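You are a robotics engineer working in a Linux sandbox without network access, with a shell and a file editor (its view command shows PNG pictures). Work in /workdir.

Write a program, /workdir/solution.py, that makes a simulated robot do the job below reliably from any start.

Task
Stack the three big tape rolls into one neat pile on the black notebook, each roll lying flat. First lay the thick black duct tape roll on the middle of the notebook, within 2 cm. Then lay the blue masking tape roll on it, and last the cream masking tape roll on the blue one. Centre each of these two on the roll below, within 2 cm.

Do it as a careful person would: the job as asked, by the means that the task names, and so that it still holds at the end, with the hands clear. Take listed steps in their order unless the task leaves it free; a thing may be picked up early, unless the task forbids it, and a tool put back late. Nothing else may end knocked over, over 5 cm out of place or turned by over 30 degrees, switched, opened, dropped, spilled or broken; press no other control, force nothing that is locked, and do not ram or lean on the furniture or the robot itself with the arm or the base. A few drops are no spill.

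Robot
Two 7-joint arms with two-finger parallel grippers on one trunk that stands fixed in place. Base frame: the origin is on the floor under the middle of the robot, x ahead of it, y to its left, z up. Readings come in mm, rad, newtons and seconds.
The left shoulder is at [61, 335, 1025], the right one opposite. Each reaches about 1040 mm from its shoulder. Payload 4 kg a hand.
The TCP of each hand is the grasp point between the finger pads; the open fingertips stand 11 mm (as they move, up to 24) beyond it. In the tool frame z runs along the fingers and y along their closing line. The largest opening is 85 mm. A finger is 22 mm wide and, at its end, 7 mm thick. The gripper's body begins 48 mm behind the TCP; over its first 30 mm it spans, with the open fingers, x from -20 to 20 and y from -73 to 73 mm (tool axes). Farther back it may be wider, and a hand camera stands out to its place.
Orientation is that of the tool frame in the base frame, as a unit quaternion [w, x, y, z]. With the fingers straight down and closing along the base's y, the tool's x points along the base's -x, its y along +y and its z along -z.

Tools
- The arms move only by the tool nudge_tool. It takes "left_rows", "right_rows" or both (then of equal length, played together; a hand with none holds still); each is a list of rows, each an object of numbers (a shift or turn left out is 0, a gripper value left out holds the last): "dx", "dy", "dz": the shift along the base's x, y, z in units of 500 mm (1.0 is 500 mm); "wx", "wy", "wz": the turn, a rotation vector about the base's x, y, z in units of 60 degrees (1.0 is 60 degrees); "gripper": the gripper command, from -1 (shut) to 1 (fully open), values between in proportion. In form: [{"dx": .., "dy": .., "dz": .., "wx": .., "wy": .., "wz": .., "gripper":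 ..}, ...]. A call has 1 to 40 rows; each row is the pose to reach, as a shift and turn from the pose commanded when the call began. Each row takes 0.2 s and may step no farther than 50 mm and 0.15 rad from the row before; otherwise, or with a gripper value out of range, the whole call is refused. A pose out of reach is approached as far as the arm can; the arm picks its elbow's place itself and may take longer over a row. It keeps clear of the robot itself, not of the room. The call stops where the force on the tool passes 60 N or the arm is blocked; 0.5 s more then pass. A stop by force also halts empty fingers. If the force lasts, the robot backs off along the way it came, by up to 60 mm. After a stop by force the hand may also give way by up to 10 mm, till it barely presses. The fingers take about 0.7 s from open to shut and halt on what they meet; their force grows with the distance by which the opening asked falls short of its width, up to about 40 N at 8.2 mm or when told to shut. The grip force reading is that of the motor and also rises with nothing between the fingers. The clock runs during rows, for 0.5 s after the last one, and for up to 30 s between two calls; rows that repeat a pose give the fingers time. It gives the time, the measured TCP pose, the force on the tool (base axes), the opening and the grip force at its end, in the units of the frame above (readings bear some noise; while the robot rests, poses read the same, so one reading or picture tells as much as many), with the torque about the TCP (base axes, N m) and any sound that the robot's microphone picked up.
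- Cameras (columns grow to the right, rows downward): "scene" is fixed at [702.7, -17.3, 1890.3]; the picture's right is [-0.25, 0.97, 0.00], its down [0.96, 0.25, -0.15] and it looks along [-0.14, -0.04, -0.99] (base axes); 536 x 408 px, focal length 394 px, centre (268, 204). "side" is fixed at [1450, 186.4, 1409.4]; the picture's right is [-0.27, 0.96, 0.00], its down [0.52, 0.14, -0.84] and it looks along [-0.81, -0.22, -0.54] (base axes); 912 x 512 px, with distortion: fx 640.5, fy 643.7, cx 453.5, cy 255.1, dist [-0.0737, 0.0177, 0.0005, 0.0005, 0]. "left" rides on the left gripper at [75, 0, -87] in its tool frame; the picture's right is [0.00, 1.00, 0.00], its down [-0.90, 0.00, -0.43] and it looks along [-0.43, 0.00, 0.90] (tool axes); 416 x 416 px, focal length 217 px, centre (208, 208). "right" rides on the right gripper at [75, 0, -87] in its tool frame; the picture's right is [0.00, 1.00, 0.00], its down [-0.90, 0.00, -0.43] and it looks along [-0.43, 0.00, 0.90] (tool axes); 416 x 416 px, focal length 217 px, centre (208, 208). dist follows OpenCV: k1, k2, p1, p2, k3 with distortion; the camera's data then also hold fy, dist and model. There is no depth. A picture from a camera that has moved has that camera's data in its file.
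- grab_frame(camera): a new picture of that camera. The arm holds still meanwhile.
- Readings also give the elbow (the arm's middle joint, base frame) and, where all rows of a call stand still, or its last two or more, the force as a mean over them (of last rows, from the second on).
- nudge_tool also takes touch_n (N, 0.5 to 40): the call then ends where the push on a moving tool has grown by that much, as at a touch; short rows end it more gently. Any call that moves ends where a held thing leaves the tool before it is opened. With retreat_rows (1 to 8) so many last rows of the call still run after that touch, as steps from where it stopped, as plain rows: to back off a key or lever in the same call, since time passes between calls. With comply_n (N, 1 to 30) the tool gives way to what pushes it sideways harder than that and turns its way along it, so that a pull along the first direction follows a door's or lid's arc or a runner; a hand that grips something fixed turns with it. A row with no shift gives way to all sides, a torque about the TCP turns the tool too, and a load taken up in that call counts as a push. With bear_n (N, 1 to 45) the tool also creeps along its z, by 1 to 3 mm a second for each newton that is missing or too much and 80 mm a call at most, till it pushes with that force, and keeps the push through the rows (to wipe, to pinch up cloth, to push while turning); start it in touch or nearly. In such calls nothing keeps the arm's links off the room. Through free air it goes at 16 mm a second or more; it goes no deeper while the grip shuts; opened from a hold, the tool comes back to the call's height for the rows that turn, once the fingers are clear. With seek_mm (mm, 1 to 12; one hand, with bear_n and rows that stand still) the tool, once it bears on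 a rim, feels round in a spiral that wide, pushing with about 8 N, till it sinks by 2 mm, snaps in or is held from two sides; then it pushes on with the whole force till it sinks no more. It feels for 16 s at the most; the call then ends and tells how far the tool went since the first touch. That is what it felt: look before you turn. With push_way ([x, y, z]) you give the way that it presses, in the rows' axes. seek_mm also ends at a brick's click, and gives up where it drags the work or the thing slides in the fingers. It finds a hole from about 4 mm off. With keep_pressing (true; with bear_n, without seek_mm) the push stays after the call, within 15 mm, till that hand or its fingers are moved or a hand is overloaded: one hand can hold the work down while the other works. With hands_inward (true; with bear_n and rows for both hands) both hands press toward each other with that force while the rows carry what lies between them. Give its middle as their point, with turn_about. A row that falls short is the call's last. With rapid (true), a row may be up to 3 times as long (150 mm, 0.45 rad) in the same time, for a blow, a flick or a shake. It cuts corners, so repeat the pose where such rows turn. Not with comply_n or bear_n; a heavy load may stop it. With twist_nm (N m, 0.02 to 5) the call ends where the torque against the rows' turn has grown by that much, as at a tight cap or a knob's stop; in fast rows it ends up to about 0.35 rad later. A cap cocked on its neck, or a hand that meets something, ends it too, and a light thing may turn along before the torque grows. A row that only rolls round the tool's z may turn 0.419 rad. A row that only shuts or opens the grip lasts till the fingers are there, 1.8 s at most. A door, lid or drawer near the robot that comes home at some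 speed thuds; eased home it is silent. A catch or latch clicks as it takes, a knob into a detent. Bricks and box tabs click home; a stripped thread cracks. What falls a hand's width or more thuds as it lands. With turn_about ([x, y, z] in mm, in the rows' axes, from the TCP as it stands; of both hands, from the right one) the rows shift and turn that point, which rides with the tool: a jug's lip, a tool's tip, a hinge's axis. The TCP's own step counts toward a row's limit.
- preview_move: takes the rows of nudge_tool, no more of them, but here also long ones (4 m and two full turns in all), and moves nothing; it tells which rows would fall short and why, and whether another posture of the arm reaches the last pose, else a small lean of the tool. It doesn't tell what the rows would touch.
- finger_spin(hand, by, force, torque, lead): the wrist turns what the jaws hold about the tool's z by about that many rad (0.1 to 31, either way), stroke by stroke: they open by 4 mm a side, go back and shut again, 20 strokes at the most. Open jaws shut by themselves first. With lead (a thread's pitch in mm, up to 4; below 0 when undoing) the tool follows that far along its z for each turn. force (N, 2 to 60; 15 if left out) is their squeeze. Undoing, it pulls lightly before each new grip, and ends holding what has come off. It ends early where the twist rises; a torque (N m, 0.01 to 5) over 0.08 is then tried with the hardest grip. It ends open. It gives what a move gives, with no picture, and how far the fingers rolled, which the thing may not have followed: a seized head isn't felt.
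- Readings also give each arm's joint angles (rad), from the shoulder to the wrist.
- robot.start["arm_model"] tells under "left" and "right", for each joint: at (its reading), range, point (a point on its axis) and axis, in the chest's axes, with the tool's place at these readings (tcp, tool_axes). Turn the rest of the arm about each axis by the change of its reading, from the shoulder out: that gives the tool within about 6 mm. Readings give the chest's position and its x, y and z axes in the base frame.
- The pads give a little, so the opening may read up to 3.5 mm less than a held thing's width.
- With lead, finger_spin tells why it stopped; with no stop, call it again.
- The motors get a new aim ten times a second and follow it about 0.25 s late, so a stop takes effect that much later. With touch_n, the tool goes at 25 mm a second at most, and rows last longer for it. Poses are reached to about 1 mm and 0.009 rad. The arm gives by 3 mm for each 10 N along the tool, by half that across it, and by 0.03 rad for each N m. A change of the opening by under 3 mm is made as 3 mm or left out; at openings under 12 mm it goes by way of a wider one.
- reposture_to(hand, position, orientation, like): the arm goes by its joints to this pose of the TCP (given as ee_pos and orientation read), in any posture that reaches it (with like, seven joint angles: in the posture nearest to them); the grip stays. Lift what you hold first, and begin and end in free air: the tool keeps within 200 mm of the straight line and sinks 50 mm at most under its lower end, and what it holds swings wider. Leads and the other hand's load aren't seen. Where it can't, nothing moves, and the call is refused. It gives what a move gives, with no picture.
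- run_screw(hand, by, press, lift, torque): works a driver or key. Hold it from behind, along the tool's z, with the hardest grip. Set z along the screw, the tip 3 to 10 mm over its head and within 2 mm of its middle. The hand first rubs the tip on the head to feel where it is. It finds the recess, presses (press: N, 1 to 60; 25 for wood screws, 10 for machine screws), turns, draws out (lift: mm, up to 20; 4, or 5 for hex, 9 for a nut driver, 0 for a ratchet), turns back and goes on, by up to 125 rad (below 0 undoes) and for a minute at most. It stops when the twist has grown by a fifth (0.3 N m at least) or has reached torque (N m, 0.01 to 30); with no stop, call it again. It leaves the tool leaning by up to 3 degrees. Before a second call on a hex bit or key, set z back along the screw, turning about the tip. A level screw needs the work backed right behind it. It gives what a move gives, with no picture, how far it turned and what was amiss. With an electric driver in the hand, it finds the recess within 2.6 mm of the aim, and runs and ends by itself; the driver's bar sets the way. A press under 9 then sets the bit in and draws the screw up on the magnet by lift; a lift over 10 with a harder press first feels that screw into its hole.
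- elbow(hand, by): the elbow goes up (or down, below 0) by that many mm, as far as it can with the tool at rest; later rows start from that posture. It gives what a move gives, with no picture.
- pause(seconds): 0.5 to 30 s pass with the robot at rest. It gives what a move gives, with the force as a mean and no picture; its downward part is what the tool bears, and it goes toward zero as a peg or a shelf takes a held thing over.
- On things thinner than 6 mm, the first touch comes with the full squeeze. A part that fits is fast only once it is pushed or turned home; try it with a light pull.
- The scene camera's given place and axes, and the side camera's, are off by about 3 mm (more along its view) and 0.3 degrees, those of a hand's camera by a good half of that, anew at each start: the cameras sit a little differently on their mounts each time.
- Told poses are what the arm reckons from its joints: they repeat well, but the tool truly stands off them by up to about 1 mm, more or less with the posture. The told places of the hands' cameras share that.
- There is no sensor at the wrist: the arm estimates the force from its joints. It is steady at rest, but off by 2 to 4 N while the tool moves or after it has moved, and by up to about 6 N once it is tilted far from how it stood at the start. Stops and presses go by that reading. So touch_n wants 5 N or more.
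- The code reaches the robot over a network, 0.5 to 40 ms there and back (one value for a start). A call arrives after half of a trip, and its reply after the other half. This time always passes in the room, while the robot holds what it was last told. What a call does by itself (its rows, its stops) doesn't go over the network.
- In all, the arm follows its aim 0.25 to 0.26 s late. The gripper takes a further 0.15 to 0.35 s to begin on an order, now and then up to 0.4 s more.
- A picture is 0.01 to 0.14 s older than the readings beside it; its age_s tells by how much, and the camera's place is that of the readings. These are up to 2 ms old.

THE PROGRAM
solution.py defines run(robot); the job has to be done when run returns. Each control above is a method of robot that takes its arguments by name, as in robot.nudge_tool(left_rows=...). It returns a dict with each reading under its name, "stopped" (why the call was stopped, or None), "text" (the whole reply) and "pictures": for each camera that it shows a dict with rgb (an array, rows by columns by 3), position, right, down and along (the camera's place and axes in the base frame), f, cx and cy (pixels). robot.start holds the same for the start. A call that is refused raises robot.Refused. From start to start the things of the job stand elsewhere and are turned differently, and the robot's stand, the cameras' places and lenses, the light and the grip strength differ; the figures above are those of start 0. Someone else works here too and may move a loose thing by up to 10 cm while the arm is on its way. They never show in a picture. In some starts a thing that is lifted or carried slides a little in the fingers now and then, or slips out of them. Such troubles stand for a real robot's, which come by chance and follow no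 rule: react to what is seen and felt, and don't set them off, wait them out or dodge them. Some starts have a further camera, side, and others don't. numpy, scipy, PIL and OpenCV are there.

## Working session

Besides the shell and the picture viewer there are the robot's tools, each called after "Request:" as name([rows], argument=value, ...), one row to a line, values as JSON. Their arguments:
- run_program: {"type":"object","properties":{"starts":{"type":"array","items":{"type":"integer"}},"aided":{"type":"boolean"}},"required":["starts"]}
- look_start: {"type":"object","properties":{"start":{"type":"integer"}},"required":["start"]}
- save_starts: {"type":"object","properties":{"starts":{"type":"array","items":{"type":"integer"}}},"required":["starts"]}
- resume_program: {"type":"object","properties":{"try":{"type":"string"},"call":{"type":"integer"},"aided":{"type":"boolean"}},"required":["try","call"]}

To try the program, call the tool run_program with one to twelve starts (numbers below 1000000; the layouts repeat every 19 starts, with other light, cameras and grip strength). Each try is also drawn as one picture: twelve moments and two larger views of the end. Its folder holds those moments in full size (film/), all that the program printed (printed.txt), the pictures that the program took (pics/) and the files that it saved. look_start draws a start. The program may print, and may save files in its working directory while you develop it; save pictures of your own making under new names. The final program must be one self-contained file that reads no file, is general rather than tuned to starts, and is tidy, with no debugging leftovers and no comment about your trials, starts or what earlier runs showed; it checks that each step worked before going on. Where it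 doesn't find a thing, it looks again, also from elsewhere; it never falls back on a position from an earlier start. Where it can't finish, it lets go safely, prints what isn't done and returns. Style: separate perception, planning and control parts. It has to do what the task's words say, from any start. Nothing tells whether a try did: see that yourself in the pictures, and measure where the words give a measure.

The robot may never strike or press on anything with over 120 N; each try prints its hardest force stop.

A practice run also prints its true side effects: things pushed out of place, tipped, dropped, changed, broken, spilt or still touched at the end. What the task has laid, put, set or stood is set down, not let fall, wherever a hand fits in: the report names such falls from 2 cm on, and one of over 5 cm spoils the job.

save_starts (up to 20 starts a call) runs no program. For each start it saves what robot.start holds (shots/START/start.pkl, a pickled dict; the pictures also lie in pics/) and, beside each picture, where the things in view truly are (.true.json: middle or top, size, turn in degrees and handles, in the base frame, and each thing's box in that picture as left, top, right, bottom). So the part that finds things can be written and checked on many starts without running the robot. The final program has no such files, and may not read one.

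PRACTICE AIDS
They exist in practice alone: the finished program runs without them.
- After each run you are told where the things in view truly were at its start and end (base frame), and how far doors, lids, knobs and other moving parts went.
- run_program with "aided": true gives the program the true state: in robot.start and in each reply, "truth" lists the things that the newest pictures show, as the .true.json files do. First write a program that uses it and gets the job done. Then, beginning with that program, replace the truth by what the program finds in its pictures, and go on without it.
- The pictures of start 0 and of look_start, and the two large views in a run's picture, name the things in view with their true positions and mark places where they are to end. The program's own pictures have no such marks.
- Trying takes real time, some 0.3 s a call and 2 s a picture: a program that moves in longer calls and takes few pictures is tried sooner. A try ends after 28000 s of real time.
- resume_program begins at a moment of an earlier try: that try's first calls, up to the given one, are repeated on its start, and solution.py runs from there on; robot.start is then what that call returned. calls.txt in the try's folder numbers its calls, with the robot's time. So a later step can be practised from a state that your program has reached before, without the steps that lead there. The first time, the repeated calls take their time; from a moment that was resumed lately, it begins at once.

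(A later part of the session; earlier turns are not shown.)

```bash
cd /workdir; cat src/a_head.py src/b_perc.py
```

```text
"""Pile the duct tape, the blue and the cream masking tape on the black notebook.

A roll is taken by its wall, one finger inside the core.  The hand leans away
from its shoulder, which lengthens the reach and points its camera down.

Parts: perception (pictures to poses), planning (poses to grips and paths),
control (paths to calls of the robot) and the job, which ties them together.
Lengths are in mm, angles in rad, all in the base frame.
"""
from dataclasses import dataclass, field, replace

import cv2
import numpy as np
from scipy.optimize import least_squares
from scipy.spatial import ConvexHull
from scipy.spatial.transform import Rotation

UP = np.array([0.0, 0.0, 1.0])
HANDS = ("left", "right")

BOOK = "notebook"
ORDER = ("duct", "blue", "cream")
BELOW = dict(zip(ORDER, (BOOK, *ORDER)))
TITLE = {BOOK: "notebook", "duct": "duct tape", "blue": "blue masking tape", "cream": "cream masking tape"}
RADIUS = {"duct": 57.5, "blue": 56.0, "cream": 56.0}
HEIGHT = {"duct": 48.0, "blue": 25.0, "cream": 25.0}
BORE, CORE = 38.0, 41.0             # inner and outer radius of the cardboard core
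COVER = np.array([148.0, 210.0])    # the notebook's cover
BOOK_HEIGHT = 13.0
LEVEL = np.radians(4.5)             # a smaller tilt is not told from lying flat


class Trouble(Exception):
    """The job cannot be carried on."""


class Setback(Trouble):
    """A step has failed, but can be planned anew."""


# ======================================================================
# Geometry
# ======================================================================

def unit(vector):
    return vector / np.linalg.norm(vector)


def bearing(angle):
    """The level unit vector (or vectors) at this angle from the base's x."""
    return np.stack([np.cos(angle), np.sin(angle), np.zeros_like(angle)], axis=-1)


def level_distance(a, b):
    return np.linalg.norm((np.asarray(a) - b)[..., :2], axis=-1)


def upright(axis):
    """The least rotation that takes the vertical to this axis."""
    normal = np.cross(UP, axis)
    angle = np.arctan2(np.linalg.norm(normal), axis[2])
    return Rotation.from_rotvec(normal / np.sinc(angle / np.pi)).as_matrix()


@dataclass(frozen=True)
class Pose:
    """A place and three axes (the columns of a rotation matrix)."""
    position: np.ndarray
    axes: np.ndarray

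    def to_base(self, points):
        return self.position + np.asarray(points) @ self.axes.T

    def to_local(self, points):
        return (np.asarray(points) - self.position) @ self.axes

    def shifted(self, shift):
        return Pose(self.position + shift, self.axes)

    def backed(self, distance):
        """This tool pose drawn back along the fingers."""
        return self.shifted(-distance * self.axes[:, 2])


@dataclass(frozen=True)
class Roll:
    """A roll, given by the middle of its upper face and that face's normal."""
    kind: str
    top: np.ndarray
    axis: np.ndarray = field(default_factory=UP.copy)
    score: float = 0.0

    @property
    def foot(self):
        return self.top - HEIGHT[self.kind] * self.axis

    @property
    def tilt(self):
        return np.arccos(np.clip(self.axis[2], -1.0, 1.0))

    @property
    def summit(self):
        """The height of the roll's highest point."""
        return self.top[2] + RADIUS[self.kind] * np.sin(self.tilt)

    def spokes(self, count):
        """Unit vectors from the axis outward, all round the roll."""
        return bearing(np.arange(count) * 2 * np.pi / count) @ upright(self.axis).T

    def outline(self):
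        return self.top + CORE * self.spokes(36)

    def in_tool(self, tool):
        return replace(self, top=tool.to_local(self.top), axis=self.axis @ tool.axes)

    def in_base(self, tool):
        return replace(self, top=tool.to_base(self.top), axis=tool.axes @ self.axis)


@dataclass(frozen=True)
class Notebook:
    """The notebook, given by the middle of its cover and the way of its short side."""
    top: np.ndarray
    yaw: float
    score: float = 0.0

    @property
    def frame(self):
        return Pose(self.top, Rotation.from_rotvec(self.yaw * UP).as_matrix())

    def outline(self):
        run = np.linspace(-1.0, 1.0, 9)
        square = [(a, b) for edge in (-1.0, 1.0) for t in run for a, b in ((edge, t), (t, edge))]
        return self.frame.to_base(np.pad(np.array(square) * COVER / 2, ((0, 0), (0, 1))))

    def gap(self, points):
        """The level distance of points from the cover; 0 for points over it."""
        beyond = np.abs(self.frame.to_local(points)[..., :2]) - COVER / 2
        return np.linalg.norm(np.maximum(beyond, 0.0), axis=-1)


def at_height(thing, height):
    """This roll or notebook, with its top straight over or under where it is."""
    return replace(thing, top=np.array([*thing.top[:2], height]))


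def fingertip(opening):
    """How far the fingertips stand beyond the TCP at this opening."""
    return 24.0 - 13.0 * (opening / 85.0) ** 2


# ======================================================================
# Perception
# ======================================================================

def ramp(value, low, high):
    """0 up to low, 1 from high on, linear between."""
    return np.clip((value - low) / (high - low), 0.0, 1.0)


def shades(rgb):
    """Log brightness and blueness of colours; their differences ignore the light."""
    return np.log(rgb.mean(axis=-1) + 8.0), np.log((rgb[..., 2] + 8.0) / (rgb[..., 0] + 8.0))


def plane_grid(frame, half, step):
    """A grid of points in the xy plane of a frame, half[0] by half[1] to each side."""
    xs, ys = (step * np.arange(-round(h / step), round(h / step) + 1) for h in half)
    return frame.position + xs[:, None, None] * frame.axes[:, 0] + ys[None, :, None] * frame.axes[:, 1]


class View:
    """One picture, its camera, and a mask of what is known to be in the way."""

    def __init__(self, picture, mask=None):
        self.picture = picture
        self.rgb = np.asarray(picture["rgb"], np.float32)
        self.eye = np.asarray(picture["position"], float)
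        self.axes = np.array([picture[key] for key in ("right", "down", "along")], float)
        self.mask = np.full(self.rgb.shape[:2], 255, np.uint8) if mask is None else mask

    def project(self, points):
        camera = self.picture
        x, y, depth = np.moveaxis((np.asarray(points) - self.eye) @ self.axes.T, -1, 0)
        depth = np.maximum(depth, 1.0)
        x, y = np.clip(x / depth, -3, 3), np.clip(y / depth, -3, 3)
        if camera.get("dist") is not None:
            k1, k2, p1, p2, k3 = camera["dist"]
            r2 = x * x + y * y
            radial = np.where(r2 < 1.5, 1 + r2 * (k1 + r2 * (k2 + r2 * k3)), 1.0)
            x, y = (x * radial + 2 * p1 * x * y + p2 * (r2 + 2 * x * x),
                    y * radial + 2 * p2 * x * y + p1 * (r2 + 2 * y * y))
        return np.stack([camera["cx"] - 0.5 + camera["f"] * x,
                         camera["cy"] - 0.5 + camera.get("fy", camera["f"]) * y], axis=-1)

    def sample(self, points):
        """Colours at a 2-D array of points, and which of them are in plain view."""
        pixels = self.project(points).astype(np.float32)
        rgb = cv2.remap(self.rgb, pixels, None, cv2.INTER_LINEAR, borderMode=cv2.BORDER_REPLICATE)
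        return rgb, cv2.remap(self.mask, pixels, None, cv2.INTER_LINEAR) > 250

    def pixel_size(self, point):
        return max((point - self.eye) @ self.axes[2], 1.0) / self.picture["f"]

    def usual_shades(self):
        """The median brightness and blueness, which are those of the table."""
        return shades(np.median(self.rgb[::4, ::4][self.mask[::4, ::4] > 0], axis=0))

    def share_seen(self, points):
        return float(self.sample(points[None])[1].mean())

    def raised(self, rise):
        """This view with its camera taken to stand higher by so much."""
        return View({**self.picture, "position": self.eye + rise * UP}, self.mask)

    def _silhouette(self, points):
        shape = np.zeros_like(self.mask)
        hull = cv2.convexHull(np.round(self.project(points)).astype(np.int32))
        return cv2.fillConvexPoly(shape, hull, 255)

    def without_fingers(self, tool, opening):
        """This view of a hand's camera with the hand itself masked."""
        tip, gap = fingertip(opening), opening / 2
        pad = [(x, y, z) for x in (-13, 13) for y in (gap - 2.5, gap + 10) for z in (tip + 2, tip - 42)]
        link = [(x, y, tip - 40) for x in (-14, 14) for y in (gap - 2.5, gap + 27)]
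        link += [(x, y, -62) for x in (-20, 20) for y in (0, 80)]
        mask = self.mask.copy()
        for part in (pad, link):
            for mirror in (1, -1):
                mask &= ~self._silhouette(tool.to_base(np.array(part) * [1, mirror, 1]))
        return View(self.picture, mask)

    def without_rolls(self, rolls):
        """This view with these rolls masked, all but the sight through their cores."""
        mask = self.mask.copy()
        for roll in rolls:
            spokes = roll.spokes(36)
            ends = (roll.top, roll.foot)
            body = self._silhouette(np.vstack([end + (RADIUS[roll.kind] + 2) * spokes for end in ends]))
            upper, lower = (self._silhouette(end + (BORE - 1.5) * spokes) for end in ends)
            mask &= ~body | (upper & lower)
        return View(self.picture, mask)

    def without_notebook(self, book):
        return View(self.picture, self.mask & ~self._silhouette(book.top + 1.15 * (book.outline() - book.top)))


# ---- Rolls ------------------------------------------------------------

PROBES = (33.0, 39.5, 45.0, 52.5, 61.0)     # radii: hole, core, twice tape, outside
RED, BLUE = np.array([1.0, 0.0, 0.0]), np.array([0.0, 0.0, 1.0])
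# Each ring of edges: its steps as (radius, colour that rises outward).
EDGES = {"duct": [((BORE, RED), (CORE, -RED))],
         "blue": [((BORE, RED), (CORE, -RED)), ((RADIUS["blue"], RED - BLUE),)],
         "cream": [((BORE, RED), (CORE, 2 * (BLUE - RED))), ((RADIUS["cream"], -BLUE),)]}


def spoke_evidence(kind, light, blue, usual):
    """How well the shades at the PROBES along a spoke suit this roll, from 0 to 1."""
    usual_light, usual_blue = usual
    tape_blue = np.minimum(blue[2], blue[3])
    not_blue = 1.0 - ramp(tape_blue - usual_blue, 0.4, 0.6)
    if kind == "duct":
        return (ramp(light[1] - np.maximum(light[2], light[3]), 0.15, 0.4)
                * ramp(light[1] - light[0], 0.1, 0.35) * not_blue)
    if kind == "blue":
        return (ramp(tape_blue - blue[0], 0.15, 0.45) * ramp(tape_blue - usual_blue, 0.3, 0.55)
                * (0.75 + 0.25 * ramp(tape_blue - blue[4], 0.1, 0.4)))
    tape_light = np.minimum(light[2], light[3])
    darker_or_browner = np.maximum(tape_light - light[0], 2 * (tape_blue - blue[0]))
    return (ramp(darker_or_browner, 0.08, 0.3) * ramp(tape_light - usual_light, 0.4, 0.7)
            * (0.75 + 0.25 * ramp(tape_light - light[4], 0.1, 0.4)) * not_blue)


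def ring_guess(view, kind, frame, half, least_seen):
    """The likeliest place of a roll's upper face in a patch of a plane."""
    step, count = 2.0, 24
    border = round(PROBES[-1] / step) + 1
    grid = plane_grid(frame, np.add(half, border * step), step)
    rgb, seen = view.sample(grid)
    light, blue = shades(rgb)
    brightest = cv2.dilate(light, cv2.getStructuringElement(cv2.MORPH_CROSS, (3, 3)))
    lights = (light, brightest, light, light, light)
    rows, columns = (size - 2 * border for size in seen.shape)
    usual = view.usual_shades()
    total, number = np.zeros((2, rows, columns), np.float32)
    for spoke in bearing(np.arange(count) * 2 * np.pi / count):
        corners = border + np.round(np.outer(PROBES, spoke[:2]) / step).astype(int)
        cuts = [np.s_[i:i + rows, j:j + columns] for i, j in corners]
        valid = seen[cuts[0]] & seen[cuts[1]] & seen[cuts[3]]
        total += valid * spoke_evidence(kind, [image[cut] for image, cut in zip(lights, cuts)],
                                        [blue[cut] for cut in cuts], usual)
        number += valid
    score = cv2.blur(total / (np.maximum(number, least_seen * count) + 1), (2, 2), anchor=(0, 0))
    i, j = np.unravel_index(np.argmax(score), score.shape)
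    return Roll(kind, grid[border + i, border + j], frame.axes[:, 2], float(score[i, j]))


def edge_rays(view, roll, span):
    """Sight lines to the roll's round edges, sought within span of where they are due.

    Gives the rays, the radius of each and the number of places that were searched.
    """
    spokes = roll.spokes(72)
    pixel = view.pixel_size(roll.top)
    step, reach = max(0.25, pixel / 4), max(0.7, 0.6 * pixel)
    offsets = np.arange(-span, span + step, step)
    rays, radii, searched = [], [], 0
    for ring in EDGES[roll.kind]:
        radius = np.mean([r for r, _ in ring])
        response, valid = 0.0, True
        for r, colour in ring:
            for sign in (1, -1):
                rgb, seen = view.sample(roll.top + spokes[:, None] * (r + offsets + sign * reach)[:, None])
                response = response + sign * (rgb @ colour) / len(ring)
                valid = valid & seen.all(axis=1)
        if radius > CORE:
            sight = roll.top + radius * spokes - view.eye
            valid &= np.sum(sight * spokes, axis=1) > -0.1 * np.linalg.norm(sight, axis=1)
        searched += valid.sum()
        peak = np.argmax(response, axis=1)
        rows = np.flatnonzero(valid & (peak > 0) & (peak < len(offsets) - 1) & (response.max(axis=1) > 8))
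        before, at, after = (response[rows, peak[rows] + k] for k in (-1, 0, 1))
        found = radius + offsets[peak[rows]] + step * 0.5 * (after - before) / (2 * at - before - after + 1e-6)
        rays.append(roll.top + spokes[rows] * found[:, None] - view.eye)
        radii.append(np.full(len(rows), radius))
    return np.vstack(rays), np.concatenate(radii), searched


def radial_misses(view, roll, rays, radii):
    """By how many pixels the rays miss their circles on the roll's upper face."""
    hits = view.eye + rays * (((roll.top - view.eye) @ roll.axis) / (rays @ roll.axis))[:, None]
    return (np.linalg.norm(hits - roll.top, axis=1) - radii) / max(view.pixel_size(roll.top), 0.7)


def fit_roll(view, guess, tilt_slack):
    """The pose near the guess that best suits the edges in the view, or None."""
    plane = upright(guess.axis)

    def posed(x):
        return replace(guess, top=guess.top + x[:3], axis=unit(plane @ [x[3], x[4], 1.0]))

    def misfit(x):
        misses = radial_misses(view, posed(x), rays, radii)
        robust = np.sign(misses) * np.sqrt(np.log1p((misses / 0.5) ** 2))
        return np.concatenate([robust, [x[2] / 40.0], x[3:] / tilt_slack])

    state = np.zeros(5)
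    for span in (5.0, 3.0, 2.0):
        rays, radii, searched = edge_rays(view, posed(state), max(span, 1.2 * view.pixel_size(guess.top)))
        if len(radii) < 16:
            return None
        state = least_squares(misfit, state, x_scale=[1, 1, 3, 0.05, 0.05], max_nfev=25).x
    roll = posed(state)
    on_edge = np.sum(np.abs(radial_misses(view, roll, rays, radii)) < 1.1) / (searched + 1)
< truncated lines 356-371 >
...t = unit(roll.top - view.eye)
    return replace(roll, axis=2 * (roll.axis @ sight) * sight - roll.axis)


def level_planes(view, centre, low, high):
    """Planes over centre from low up to high, so close that a roll's size in the picture hardly differs."""
    depths = np.maximum(view.eye[2] - np.array([low, high]), 70.0)
    heights = view.eye[2] - np.geomspace(*depths, 1 + int(np.ceil(np.log(depths[0] / depths[1]) / 0.07)))
    return [Pose(np.array([*centre[:2], height]), np.eye(3)) for height in heights]


def leaning_planes(view, kind, centre, table):
    """Planes around centre, facing the camera, of a roll that leans on something; x runs downhill."""
    for tilt in np.radians(np.arange(15, 90, 13)):
        height = table + BOOK_HEIGHT / 2 + RADIUS[kind] * np.sin(tilt) + HEIGHT[kind] * np.cos(tilt)
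        for way in np.linspace(0, 2 * np.pi, 8 + round(10 * np.sin(tilt)), endpoint=False):
            axes = Rotation.from_euler("yz", [tilt, way]).as_matrix()
            for offset in np.arange(-120, 121, 24):
                plane = Pose(np.array([*centre[:2], height]) + offset * bearing(way), axes)
                if unit(view.eye - plane.position) @ axes[:, 2] > 0.4:
                    yield plane


def find_roll(view, kind, planes, half, tilt_slack, least_seen=0.45):
    """The best match for a roll whose upper face lies about in one of these planes, within
    half of its origin; None where the view shows none."""
    guesses = [ring_guess(view, kind, plane, np.broadcast_to(half, 2), least_seen) for plane in planes]
    guesses = sorted((g for g in guesses if g.score > 0.3), key=lambda g: -g.score)
    fits = [fit_roll(view, guess, tilt_slack) for guess in guesses[:3]]
    best = max((fit for fit in fits if fit), key=lambda fit: fit.score, default=None)
    if best and best.tilt > LEVEL and not wall_on_due_side(view, best):
        other = fit_roll(view, other_tilt(view, best), tilt_slack)
        if other and other.score > best.score - 0.1 and wall_on_due_side(view, other):
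            best = other
    return best if best and best.score > 0.5 else None


def shows_core(view, roll):
    """Whether the brown inner wall of a roll lying flat shows where it is due, as far as that is in sight."""
    wall = roll.top + BORE * roll.spokes(48) - np.linspace(3, HEIGHT[roll.kind] - 3, 8)[:, None, None] * UP
    sight = wall - view.eye
    entry = view.eye + sight * (roll.top[2] - view.eye[2]) / sight[..., 2:]
    rgb, seen = view.sample(wall)
    blue = shades(rgb[seen & (level_distance(entry, roll.top) < BORE - 1)])[1]
    return len(blue) < 20 or np.median(blue) < view.usual_shades()[1] - 0.13


# ---- The notebook -----------------------------------------------------

def cover_scores(view, frame, radius, step):
    """How well each place of a patch suits the cover's middle, its sides along the frame's axes.

    The cover is greyer than the table all round, and each side is a straight edge.
    A side that is out of sight counts as weak evidence.
    """
    inset = max(1, round(max(2.0, 1.2 * view.pixel_size(frame.position)) / step))
    sides = np.round(COVER / 2 / step).astype(int)
    border = sides + 3 * inset + 1
    grid = plane_grid(frame, radius + border * step, step)
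    rgb, seen = view.sample(grid)
    rows, columns = np.array(seen.shape) - 2 * border
    cover_blue = view.usual_shades()[1] + 0.15
    run, scores = round(16 / step) | 1, []
    for axis in (0, 1):
        light, blue = shades(cv2.blur(rgb, (run, inset | 1) if axis == 0 else (inset | 1, run)))
        length = (2 * sides[1 - axis] - run) | 1
        window = (length, 1) if axis == 0 else (1, length)
        for sign in (1, -1):
            def outward(image, insets):
                return np.roll(image, -sign * insets * inset, axis)
            greyer = outward(blue, -2) - outward(blue, 2)
            sharp = np.abs(outward(light, -1) - outward(light, 1)) + 2 * (outward(blue, -1) - outward(blue, 1))
            grey = 1.0 - ramp(np.abs(outward(blue, -2) - cover_blue), 0.3, 0.45)
            valid = (outward(seen, -2) & outward(seen, 2)).astype(np.float32)
            evidence = valid * grey * (ramp(greyer, 0.0, 0.12) + np.tanh(np.maximum(sharp, 0) / 0.4)) / 2
            i, j = border + sign * sides * (np.arange(2) == axis)
            total, weight = (cv2.blur(image, window)[i:i + rows, j:j + columns] for image in (evidence, valid))
            scores.append((total + 0.03) / (weight + 0.12))
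    score = 0.6 * np.mean(scores, axis=0) + 0.4 * np.min(scores, axis=0)
    return grid[border[0]:border[0] + rows, border[1]:border[1] + columns], score


def best_cover(view, centre, radius, yaws, step):
    best = Notebook(centre, 0.0)
    for yaw in yaws:
        grid, score = cover_scores(view, Notebook(centre, yaw).frame, radius, step)
        i, j = np.unravel_index(np.argmax(score), score.shape)
        if score[i, j] > best.score:
            best = Notebook(grid[i, j], yaw, float(score[i, j]))
    return best


def find_notebook(view, centre, radius):
    """The notebook whose cover's middle lies within radius of centre, about at its height; or None."""
    rough = best_cover(view, centre, radius, np.radians(np.arange(0, 180, 4)), 3.0)
    sight = (rough.top - view.eye) / (rough.top[2] - view.eye[2])
    yaws = rough.yaw + np.radians(np.arange(-3, 3.5))
    fits = [best_cover(view, rough.top + rise * sight, 8.0, yaws, 1.0) for rise in np.arange(-16, 17, 4)]
    book = max(fits, key=lambda fit: fit.score - 0.004 * abs(fit.top[2] - centre[2]))
    return at_height(book, centre[2]) if book.score > 0.55 else None


def find_clutter(view, centre, half):
    """Places at the height of centre where something other than the bare table shows."""
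    grid = plane_grid(Pose(centre, np.eye(3)), half, 5.0)
    rgb, seen = view.sample(grid)
    light, blue = shades(rgb)
    bare_light, bare_blue = shades(cv2.medianBlur(rgb.astype(np.uint8), 41).astype(np.float32))
    odd = seen & ((light - bare_light > 0.45) | (np.abs(blue - bare_blue) > 0.2))
    return grid[cv2.morphologyEx(odd.astype(np.uint8), cv2.MORPH_OPEN, np.ones((2, 2))) > 0]


# ---- What is known of the table ----------------------------------------

WORKSPACE = np.array([720.0, 0.0]), np.array([330.0, 820.0])    # middle and half extent
TABLE_RANGE = (520.0, 920.0)
LIKELY, SURE = 0.62, 0.78       # scores of a roll's match: good enough, and beyond doubt
MOVED = 140.0                   # how far from its last place a thing is sought in a close view


@dataclass
class World:
    """Where the things are believed to be."""
    table: float = None
    things: dict = field(default_factory=dict)      # name -> Roll or Notebook, not what is held
    doubted: set = field(default_factory=set)       # things to be looked for before they are used
    homes: list = field(default_factory=list)       # where things first lay: surely on the table
    mishaps: list = field(default_factory=list)     # places of the TCP where a grasp has failed
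    clutter: np.ndarray = field(default_factory=lambda: np.zeros((0, 3)))   # points on other things

    def rolls(self):
        """The rolls, uppermost first."""
        return sorted((self.things[k] for k in ORDER if k in self.things), key=lambda roll: -roll.summit)

    def covering(self, roll):
        """The rolls that lie over this one, wholly or in part."""
        return [other for other in self.rolls() if other.summit > roll.summit + 3
                and level_distance(other.foot, roll.top) < RADIUS[roll.kind] + RADIUS[other.kind] - 5]


class Tracker:
    """Keeps a World up to date from pictures."""

    def __init__(self):
        self.world = World()
        self.table_readings = {}

    def corrected(self, view, camera):
        """The view, freed of the error in height that this hand's camera has shown."""
        return view.raised(self.world.table - self.table_readings.get(camera, self.world.table))

    def survey(self, view, names):
        """Seek these things in a wide view, note their rough places, and tell which were found."""
        world, (centre, half) = self.world, WORKSPACE
        low, high = TABLE_RANGE if world.table is None else (world.table, world.table + 90)
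        rolls = {}
        for kind in (k for k in ORDER if k in names):
            planes = level_planes(view, centre, low + HEIGHT[kind], high + HEIGHT[kind])
            rolls[kind] = find_roll(view, kind, planes, half, 0.02)
        rolls = {kind: roll for kind, roll in rolls.items() if roll}
        if world.table is None:
            feet = [roll.foot[2] for roll in rolls.values() if roll.score > 0.7]
            if not feet:
                return set()
            world.table = self.table_readings["wide"] = float(np.mean(feet))
        found = {kind: self._laid_down(view, roll) for kind, roll in rolls.items()}
        if BOOK in names:
            found[BOOK] = find_notebook(view.without_rolls(world.rolls()),
                                        np.array([*centre, world.table + BOOK_HEIGHT]), 0.7 * half[1])
        found = {name: thing for name, thing in found.items() if thing}
        world.things.update(found)
        return set(found)

    def _laid_down(self, view, roll):
        """A distant roll's height is vague: one about as low as the table lies on it."""
        top = self.world.table + HEIGHT[roll.kind]
        if roll.top[2] > top + 30:
            return roll
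        sight = roll.top - view.eye
        return replace(roll, top=view.eye + sight * (top - view.eye[2]) / sight[2], axis=UP)

    def map_clutter(self, views):
        """Note where these wide views show things that are no part of the job."""
        world, (centre, half) = self.world, WORKSPACE
        rolls = [replace(roll, top=roll.top + shift) for roll in world.rolls()
                 for shift in 8 * bearing(np.arange(4) * np.pi / 2)]
        points = np.vstack([find_clutter(view.without_rolls(rolls).without_notebook(world.things[BOOK]),
                                         np.array([*centre, world.table + 10]), half) for view in views])
        for roll in world.rolls():
            points = points[level_distance(points, roll.top) > RADIUS[roll.kind]]
        world.clutter = points

    def read_table(self, camera, kind):
        """Take a first close look at a roll on the bare table as this camera's reading of its height.

        Each camera sits a little off; the mean of their readings is better than any one.
        """
        world, roll = self.world, self.world.things[kind]
        slack = 12.0 if any(name in self.table_readings for name in HANDS) else 35.0
        if (camera not in self.table_readings and roll.tilt < LEVEL and abs(roll.foot[2] - world.table) < slack
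                and world.things[BOOK].gap(roll.top) > RADIUS[kind] - 5 and not world.covering(roll)):
            self.table_readings[camera] = roll.foot[2]
            weights = [1.0 if name in HANDS else 0.1 for name in self.table_readings]
            world.table = float(np.average(list(self.table_readings.values()), weights=weights))
            world.things[BOOK] = at_height(world.things[BOOK], world.table + BOOK_HEIGHT)
            return True
        return False

    def update(self, view):
        """Follow the things near a close view; tell which of them were seen."""
        world, seen = self.world, set()
        before = World(world.table, dict(world.things))
        for old in before.rolls():
            if level_distance(old.top, view.eye) > 2 * MOVED:
                continue
            carriers = [c for c in before.covering(old) if c.kind not in world.doubted and c.tilt < LEVEL
                        and level_distance(c.foot, old.top) < BORE
                        and abs(world.things[c.kind].top[2] - c.top[2]) < 6]
            roll = self._follow_roll(view, old, covered=bool(carriers))
            if roll:
                seen.add(old.kind)
                world.doubted.discard(old.kind)
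            elif carriers:
                shift = (world.things[carriers[-1].kind].top - carriers[-1].top) * [1, 1, 0]
                roll = replace(old, top=old.top + shift)
                world.doubted.discard(old.kind)
            elif view.share_seen(old.outline()) > 0.7:
                world.doubted.add(old.kind)
                continue
            world.things[old.kind] = roll or old
            view = view.without_rolls([roll or old])
        if BOOK in world.things and self._follow_notebook(view):
            seen.add(BOOK)
        return seen

    def _follow_roll(self, view, old, covered):
        """Seek a roll as it lay, then at any height, then leaning; a covered one only as it lay."""
        searches = [([Pose(old.top, upright(old.axis))], MOVED)]
        if not covered and view.share_seen(old.outline()) > 0.3:
            lowest = self.world.table + HEIGHT[old.kind]
            searches += [(level_planes(view, old.top, lowest - 20, lowest + 90), MOVED),
                         (leaning_planes(view, old.kind, old.top, self.world.table), (16.0, MOVED))]
        least_seen = 0.3 if covered else 0.45
        roll, to_beat = None, LIKELY
        for planes, half in searches:
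            match = find_roll(view, old.kind, planes, half, 0.1, least_seen)
            if match and match.score > to_beat and view.share_seen(match.outline()) > least_seen - 0.05:
                roll, to_beat = match, match.score + 0.08
                if roll.score > SURE:
                    break
        if roll and covered:
            return at_height(replace(old, top=roll.top), old.top[2])
        return replace(roll, axis=UP) if roll and roll.tilt < LEVEL else roll

    def _follow_notebook(self, view):
        """Keep the clearest sighting of the notebook; an unclear one elsewhere calls for another look."""
        world, old = self.world, self.world.things[BOOK]
        if level_distance(old.top, view.eye) > 2 * MOVED:
            return False
        book = find_notebook(view, old.top, MOVED)
        if not book:
            if view.share_seen(old.outline()) > 0.85:
                world.doubted.add(BOOK)
            return False
        moved = level_distance(book.top, old.top) > 12
        if moved or book.score > old.score or BOOK in world.doubted:
            world.things[BOOK] = book
        world.doubted.discard(BOOK)
        if moved and book.score < 0.65:
            world.doubted.add(BOOK)
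        return True

    @staticmethod
    def find_held(view, expected):
        """The roll in the hand, sought about where it is due; or None."""
        roll = fit_roll(view, expected, 0.1)
        if not roll or roll.score < SURE:
            planes = [Pose(expected.top - sag * UP, upright(unit(expected.axis + tilt * way)))
                      for sag in (0.0, 8.0, 16.0) for tilt in (0.15, 0.4) for way in expected.spokes(8)]
            roll = find_roll(view, expected.kind, planes, 30.0, 0.1, 0.3)
        return roll
```

```bash
cd /workdir; sed -n 200,228p src/b_perc.py; cat src/c_plan.py src/d_ctl.py
```

```text
        rays, radii, searched = edge_rays(view, posed(state), max(span, 1.2 * view.pixel_size(guess.top)))
        if len(radii) < 16:
            return None
        state = least_squares(misfit, state, x_scale=[1, 1, 3, 0.05, 0.05], max_nfev=25).x
    roll = posed(state)
    on_edge = np.sum(np.abs(radial_misses(view, roll, rays, radii)) < 1.1) / (searched + 1)
    rgb, seen = view.sample(roll.top + np.array(PROBES)[:, None, None] * roll.spokes(48))
    evidence = spoke_evidence(roll.kind, *shades(rgb), view.usual_shades())[seen[0] & seen[1] & seen[3]]
    return replace(roll, score=float(min(on_edge, evidence.sum() / (len(evidence) + 1))))


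def wall_on_due_side(view, roll):
    """Whether the core's brown inner wall shows on the side where this pose puts it."""
    spokes = roll.spokes(48)
    rgb, seen = view.sample((roll.top + (BORE - 4) * spokes)[None])
    facing, blue = (spokes @ (roll.top - view.eye))[seen[0]], shades(rgb[seen])[1]
    return np.sum((facing - facing.mean()) * blue) < 0


def other_tilt(view, roll):
    """The second pose in which a circle looks the same."""
    sight = unit(roll.top - view.eye)
    return replace(roll, axis=2 * (roll.axis @ sight) * sight - roll.axis)


def level_planes(view, centre, low, high):
    """Planes over centre from low up to high, so close that a roll's size in the picture hardly differs."""
    depths = np.maximum(view.eye[2] - np.array([low, high]), 70.0)
    heights = view.eye[2] - np.geomspace(*depths, 1 + int(np.ceil(np.log(depths[0] / depths[1]) / 0.07)))

# ======================================================================
# Planning
# ======================================================================

OPEN, ON_WALL = 47.0, 21.0      # finger openings: astride a roll's wall, and shut on it
CENTRED = 12.0                  # measured offset that is accepted; the task allows 20
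CLUTTER_HEIGHT = 38.0
TRAVEL_HEIGHT = 170.0           # of an empty hand's TCP over the table: clears the whole pile
LEANS = np.radians([25, 30, 35, 40, 45])        # of the fingers from the roll's axis
TURNS = np.radians(np.arange(-70, 71, 10))      # of the hand's heading from straight outward
WIDE_LEANS = np.radians([0, 12, 25, 35, 45, 53, 60])    # the same for a roll that doesn't lie flat
WIDE_TURNS = np.radians(np.arange(-120, 121, 15))

# Outer points of the half-open hand and its camera, in the tool frame.
HAND_POINTS = np.array([(x, side * y, z) for side in (1, -1) for xs, y, z in (
    ((-11, 11), 11, 23), ((-11, 11), 31, 21), ((-12, 12), 33, 0), ((-14, 14), 50, -20),
    ((-20, 20), 70, -48), ((-35, 35), 73, -80), ((90,), 45, -72), ((-45,), 20, -120)) for x in xs], float)


def cheapest(options):
    """The (cost, choice) with the least cost."""
    return min(options, key=lambda option: option[0], default=(np.inf, None))


def hand_axes(heading, lean):
    """Tool axes with the fingers leaning from straight down toward heading, the camera ahead."""
    ahead = bearing(heading)
    z = np.sin(lean) * ahead - np.cos(lean) * UP
    x = np.cos(lean) * ahead + np.sin(lean) * UP
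    return np.column_stack([x, np.cross(z, x), z])


class Arm:
    """What one arm can reach, from the robot's own model of it."""

    def __init__(self, name, start):
        model = start["arm_model"][name]
        points = np.array(model["point"])
        chest = Pose(np.array(start["chest position"]), np.array(start["chest axes"]).T)
        self.name = name
        self.shoulder = chest.to_base([*points[0, :2], points[1, 2]])
        self.hand_length = np.linalg.norm(model["tcp"] - points[5])
        self.span = np.linalg.norm(points[3] - points[1]) + np.linalg.norm(points[5] - points[3])
        self.roll_sense = np.sign(np.dot(model["axis"][6], model["tool_axes"][2]))

    def outward(self, point):
        return np.arctan2(point[1] - self.shoulder[1], point[0] - self.shoulder[0])

    def strain(self, *poses):
        """0 well within reach, growing toward its limits, infinite beyond them."""
        reaches = [np.linalg.norm(pose.backed(self.hand_length).position - self.shoulder) for pose in poses]
        too_flat = any(pose.axes[2, 2] > -0.35 for pose in poses)
        if too_flat or max(reaches) > self.span - 12 or min(reaches) < 0.39 * self.span:
            return np.inf
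        return ramp(max(reaches), self.span - 55, self.span - 12)

    def rest_pose(self):
        side = np.sign(self.shoulder[1])
        return Pose(self.shoulder + [340.0, side * 210.0, -25.0], hand_axes(side * 0.4, LEANS[0]))

    def halfway_to_rest(self, pose, last_joint):
        """A pose on the way to rest, rolled the way that takes the last joint to mid range."""
        rest = self.rest_pose()
        change = pose.axes.T @ rest.axes
        turn = np.arctan2(change[1, 0] - change[0, 1], change[0, 0] + change[1, 1])
        turn = min(turn + 2 * np.pi * np.arange(-1, 2), key=lambda t: abs(last_joint + self.roll_sense * t))
        return Pose((pose.position + rest.position) / 2, pose.axes @ Rotation.from_rotvec(turn / 2 * UP).as_matrix())

    def view_poses(self, point):
        """Poses in reach whose camera sees the point: from above, then slantwise from three sides."""
        outward = self.outward(point)
        above = [Pose(point - setback * bearing(outward), hand_axes(outward, lean)).backed(170.0)
                 for lean in LEANS for setback in (20, 60, 100, -30, -80)]
        slantwise = [[Pose(point, hand_axes(outward + turn, lean)).backed(130.0 / np.cos(lean))
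                      for lean in np.radians([55, 48, 40])] for turn in (0.0, -0.9, 0.9)]
        for poses in (above, *slantwise):
            cost, pose = cheapest((self.strain(pose) + 0.1 * rank, pose) for rank, pose in enumerate(poses))
            if np.isfinite(cost):
                yield pose


@dataclass(frozen=True)
class Grasp:
    """A way to take a roll by its wall; side tells on which side of the fingers its middle is."""
    arm: Arm
    lean: float
    side: int
    heading: float

    def depth(self, kind):
        """How far the fingers' lowest corner goes down the wall."""
        return min(HEIGHT[kind] - 4.5, 40 * np.cos(self.lean) - 3 * np.sin(self.lean) - 5)

    def pose(self, roll):
        tilt, depth = upright(roll.axis), self.depth(roll.kind)
        axes = tilt @ hand_axes(self.heading, self.lean)
        tip = (roll.top - (depth - 11 * np.sin(self.lean)) * roll.axis
               + depth * np.tan(self.lean) / 2 * (tilt @ bearing(self.heading))
               - self.side * (RADIUS[roll.kind] - 11) * axes[:, 1])
        return Pose(tip, axes).backed(fingertip(ON_WALL))

    def near_pose(self, roll):
        """The grasp, drawn back till the fingers are just over the roll."""
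        return self.pose(roll).backed((self.depth(roll.kind) + 10) / np.cos(self.lean))


def drawn_clear(world, pose):
    """A pose at a roll, drawn back to where the camera has the whole roll in view."""
    short = world.table + TRAVEL_HEIGHT - pose.position[2]
    back = pose.backed(np.clip(short / max(-pose.axes[2, 2], 0.1), 130.0, 190.0))
    return back.shifted(max(0.0, world.table + TRAVEL_HEIGHT - back.position[2]) * UP)


def holding_pose(held, foot, heading, lean):
    """The tool pose that has the held roll (given in the tool frame) level, its foot at foot."""
    axes = hand_axes(heading, lean)
    axis = axes @ held.axis
    if np.arccos(min(axis[2], 1.0)) > LEVEL / 2:
        axes = upright(axis).T @ axes
    return Pose(foot - axes @ held.foot, axes)


def obstacles(world, points, without=None):
    """For each thing on the table, its level distance from the points and the height of its top."""
    yield world.things[BOOK].gap(points), world.table + BOOK_HEIGHT
    for roll in world.rolls():
        if roll.kind != without:
            radius = RADIUS[roll.kind] + HEIGHT[roll.kind] / 2 * np.sin(roll.tilt)
            yield level_distance(points, (roll.top + roll.foot) / 2) - radius, roll.summit


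def clutter_gap(world, points):
    near = world.clutter[level_distance(world.clutter, points.mean(axis=0)) < 150 + np.ptp(points, axis=0).max()]
    return level_distance(points[:, None], near).min(axis=1, initial=np.inf)


def crowding(world, pose, kind):
    """A cost for the hand coming close to anything but this roll on its way to the pose."""
    points = np.vstack([pose.backed(back).to_base(HAND_POINTS) for back in (0, 25, 50)])
    gap = min(gaps[points[:, 2] < top + 1].min(initial=np.inf) for gaps, top in obstacles(world, points, kind))
    loose = clutter_gap(world, points)[points[:, 2] < world.table + CLUTTER_HEIGHT].min(initial=np.inf)
    return (1.5 * (1 - ramp(gap, 4, 25)) + 10 * (1 - ramp(gap, -10, 4)) + 2 * (1 - ramp(loose, 0, 15))
            + 2 * max(0.0, world.table + 1 - points[:, 2].min()))


def carry_height(world, kind, start, end):
    """The height at which a roll's foot clears everything between start and end."""
    points = np.linspace(start, end, 25)
    tops = [top + 12 for gaps, top in obstacles(world, points) if gaps.min() < RADIUS[kind] + 18]
    return max([world.table + CLUTTER_HEIGHT + 6, *tops])


def over_table(world, points):
    """Which points are surely over the table: among the things' first places, or just past them."""
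    homes = np.array(world.homes)[:, :2]
    spread = [(-8.0, 0.0), (110.0, 0.0), (20.0, 60.0), (20.0, -60.0)]
    sides = ConvexHull(np.vstack([homes + shift for shift in spread])).equations
    return np.all(points[..., :2] @ sides[:, :2].T + sides[:, 2] <= 0, axis=-1)


def is_settled(world, kind):
    """Whether this roll and those under it lie flat and centred, each on what it should."""
    if kind == BOOK:
        return True
    roll, below = world.things.get(kind), world.things.get(BELOW[kind])
    return bool(roll and below and roll.tilt < 1.5 * LEVEL and abs(roll.foot[2] - below.top[2]) < 9
                and level_distance(roll.foot, below.top) < CENTRED and is_settled(world, BELOW[kind]))


def in_the_way(world, kind):
    """The rolls that keep this one from being taken or laid on the pile, uppermost first."""
    goal = world.things[BELOW[kind]].top
    over = [roll.kind for roll in world.covering(world.things[kind])] if kind in world.things else []
    return [roll.kind for roll in world.rolls() if roll.kind != kind and not is_settled(world, roll.kind)
            and (roll.kind in over or level_distance(roll.top, goal) < RADIUS[roll.kind] + RADIUS[kind] + 8
                 and roll.summit > goal[2] - 5)]


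def next_move(world):
    """The roll to move next and whether it goes on the pile (or else aside); None when done."""
    kind = next((kind for kind in ORDER if not is_settled(world, kind)), None)
    if kind is None:
        return None
    blockers = in_the_way(world, kind)
    if not blockers:
        return kind, True
    kind = blockers[0]
    while world.covering(world.things[kind]):
        kind = world.covering(world.things[kind])[0].kind
    return kind, False


def grasp_options(world, arm, lean, side, roll):
    """(cost, grasp) for each heading with which the arm reaches this roll."""
    for turn in TURNS if roll.tilt < LEVEL else WIDE_TURNS:
        grasp = Grasp(arm, lean, side, arm.outward(roll.top) + turn)
        pose = grasp.pose(roll)
        strain = arm.strain(pose, pose.shifted(70 * UP), drawn_clear(world, pose))
        if np.isfinite(strain):
            failures = sum(level_distance(place, pose.position) < 25 for place in world.mishaps)
            yield strain + turn ** 2 + crowding(world, pose, roll.kind) + 0.7 * failures, grasp


def choose_grasp(world, arms, roll, goal):
    """The best grasp of the roll, and whether it also reaches the goal (the roll's foot there)."""
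    options = []
    for arm in arms:
        for side in (1, -1):
            for lean in LEANS if roll.tilt < LEVEL else WIDE_LEANS:
                cost, grasp = cheapest(grasp_options(world, arm, lean, side, roll))
                laying = 0.0
                if grasp and goal is not None:
                    laid = Roll(roll.kind, goal + HEIGHT[roll.kind] * UP)
                    laying = cheapest(grasp_options(world, arm, lean, side, laid))[0]
                options.append((cost + 2 * abs(lean - LEANS[0]) + min(laying, 8.0), (grasp, np.isfinite(laying))))
    cost, choice = cheapest(options)
    if not np.isfinite(cost):
        raise Trouble(f"the {TITLE[roll.kind]} is out of reach")
    return choice


def choose_laying(world, grasp, held, foot, heading):
    """The tool pose, turned little from heading, that lays the held roll at foot; or None."""
    def options():
        for turn in TURNS:
            way = grasp.arm.outward(foot) + turn
            pose = holding_pose(held, foot, way, grasp.lean)
            strain = grasp.arm.strain(pose, pose.shifted(40 * UP), drawn_clear(world, pose))
            if np.isfinite(strain):
                yield strain + turn ** 2 + 0.5 * (way - heading) ** 2 + crowding(world, pose, held.kind), pose
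    return cheapest(options())[1]


def choose_lookout(world, grasp, held, tool, view, target, rise):
    """A tool pose beside the target, over the table, from which the camera sees past the held roll.

    The view, taken at the pose tool, tells which part of the picture is free.
    """
    start, outline = tool.to_base(held.foot), target.outline()
    height = max(target.top[2] + 15, world.table + CLUTTER_HEIGHT + 15) + rise

    def options():
        for way in bearing(np.arange(24) * np.pi / 12):
            foot = np.array([*(target.top + 145 * way)[:2], height])
            lowest = carry_height(world, held.kind, start, foot)
            foot[2] = max(height, carry_height(world, held.kind, foot, foot))
            cost = (level_distance(start, foot) / 400 + (lowest - world.table) / 50
                    + 5 * (not over_table(world, foot)))
            for turn in TURNS:
                pose = holding_pose(held, foot, grasp.arm.outward(foot) + turn, grasp.lean)
                strain = grasp.arm.strain(pose, pose.shifted((lowest - foot[2]) * UP))
                if np.isfinite(strain):
                    seen = view.share_seen(tool.to_base(pose.to_local(outline)))
                    yield cost + 0.5 * strain + 0.5 * turn ** 2 + 4 * (1 - seen), pose
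    return cheapest(options())[1]


def choose_free_spot(world, arms, grasp, held, start):
    """A bare place near start for the held roll, if possible one from which it can reach the pile."""
    kind, pile = held.kind, world.things[BOOK].top
    spots = plane_grid(Pose(np.array([*WORKSPACE[0], world.table]), np.eye(3)), WORKSPACE[1], 30.0).reshape(-1, 3)
    spots = spots[over_table(world, spots)]
    gap = np.min([clutter_gap(world, spots), *(gaps for gaps, _ in obstacles(world, spots))], axis=0) - RADIUS[kind]
    costs = level_distance(spots, start) / 150 + 3 * (1 - ramp(gap, 10, 50))
    spots = [spots[i] for i in np.argsort(costs) if gap[i] > 10]

    def reaches(arm, foot, lean):
        laid = Roll(kind, foot + HEIGHT[kind] * UP)
        return any(grasp_options(world, arm, lean, grasp.side, laid))

    spots = [spot for spot in spots if reaches(grasp.arm, spot, grasp.lean)]
    pilers = [(arm, lean) for arm in arms for lean in LEANS if reaches(arm, pile + 70 * UP, lean)]
    handy = (spot for spot in spots if any(reaches(arm, spot, lean) for arm, lean in pilers))
    return next(handy, spots[0] if spots else None)


# ======================================================================
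# Control
# ======================================================================

FAST, CARRY, CREEP = 45.0, 28.0, 2.0    # mm for each row


class Hand:
    """Moves one hand and gives its readings and pictures."""

    def __init__(self, robot, name, readings):
        self.robot, self.name, self.readings = robot, name, readings
        self.aim = self.pose

    @property
    def pose(self):
        w, x, y, z = self.readings[f"{self.name}_orientation"]
        return Pose(np.array(self.readings[f"{self.name}_ee_pos"], float),
                    Rotation.from_quat([x, y, z, w]).as_matrix())

    @property
    def opening(self):
        return self.readings[f"{self.name}_gripper_width"]

    @property
    def last_joint(self):
        return self.readings[f"{self.name}_joint angles"][6]

    def holds_wall(self):
        return 12.0 < self.opening < 34.0

    def view(self):
        return take_view(self.robot, self.name).without_fingers(self.pose, self.opening)

    def _nudge(self, rows, **options):
        reply = self.robot.nudge_tool(**{f"{self.name}_rows": rows}, **options)
        self.readings.update(reply)
        return reply["stopped"]

    def refresh(self):
        self.readings.update(self.robot.pause(seconds=0.5))

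    def set_opening(self, opening):
        self._nudge([{"gripper": 2 * opening / 85.0 - 1}] * 3)

    def move(self, goal, step=FAST, touch=None):
        """Go straight to the goal, easing in and out; tell whether the hand got there unhindered."""
        start = self.aim
        shift = goal.position - start.position
        turn = Rotation.from_matrix(goal.axes @ start.axes.T).as_rotvec()
        count = int(np.ceil(1.25 * max(np.linalg.norm(shift) / step, np.linalg.norm(turn) / (0.003 * max(step, 20)), 1)))
        even = np.linspace(0, 1, count + 1)
        shares = (even + even ** 2 * (3 - 2 * even)) / 2
        way = np.concatenate([shift / 500.0, turn / np.radians(60)])
        options = {"touch_n": touch} if touch else {}
        for first in range(0, count, 40):
            rows = [dict(zip(("dx", "dy", "dz", "wx", "wy", "wz"), map(float, (share - shares[first]) * way)))
                    for share in shares[first + 1:first + 41]]
            if self._nudge(rows, **options):
                self.aim = self.pose
                return False
        self.aim = goal
        return self.miss(goal) < 3.0

    def miss(self, goal):
        """How far the hand is from a pose, a turn counted at 100 mm from the TCP."""
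        turn = Rotation.from_matrix(goal.axes @ self.pose.axes.T).magnitude()
        return max(np.linalg.norm(goal.position - self.pose.position), 100 * turn)

    def ease_off(self):
        """Stop pressing on what the hand has met."""
        if self.miss(self.aim) > 1.5:
            self.move(self.pose, CARRY)

    def go(self, goal, step=FAST):
        """Move through free air, with a second try if the hand ends off the goal."""
        loaded = self.holds_wall()
        for _ in range(2):
            if self.move(goal, step):
                return
            if loaded and not self.holds_wall():
                return
            if self.miss(goal) > 12.0:
                self.aim = self.pose
        if self.miss(goal) > 12.0:
            raise Setback(f"the {self.name} hand fell short of a pose")

    def travel(self, goal, height):
        """Go to the goal without dipping under this height on the way across."""
        def lifted(pose):
            return pose.shifted(max(0.0, height - pose.position[2]) * UP)
        for pose in (lifted(self.aim), lifted(goal), goal):
            if self.miss(pose) > 3.0:
                self.go(pose)


def take_view(robot, camera):
    return View(robot.grab_frame(camera=camera)["pictures"][camera])
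```

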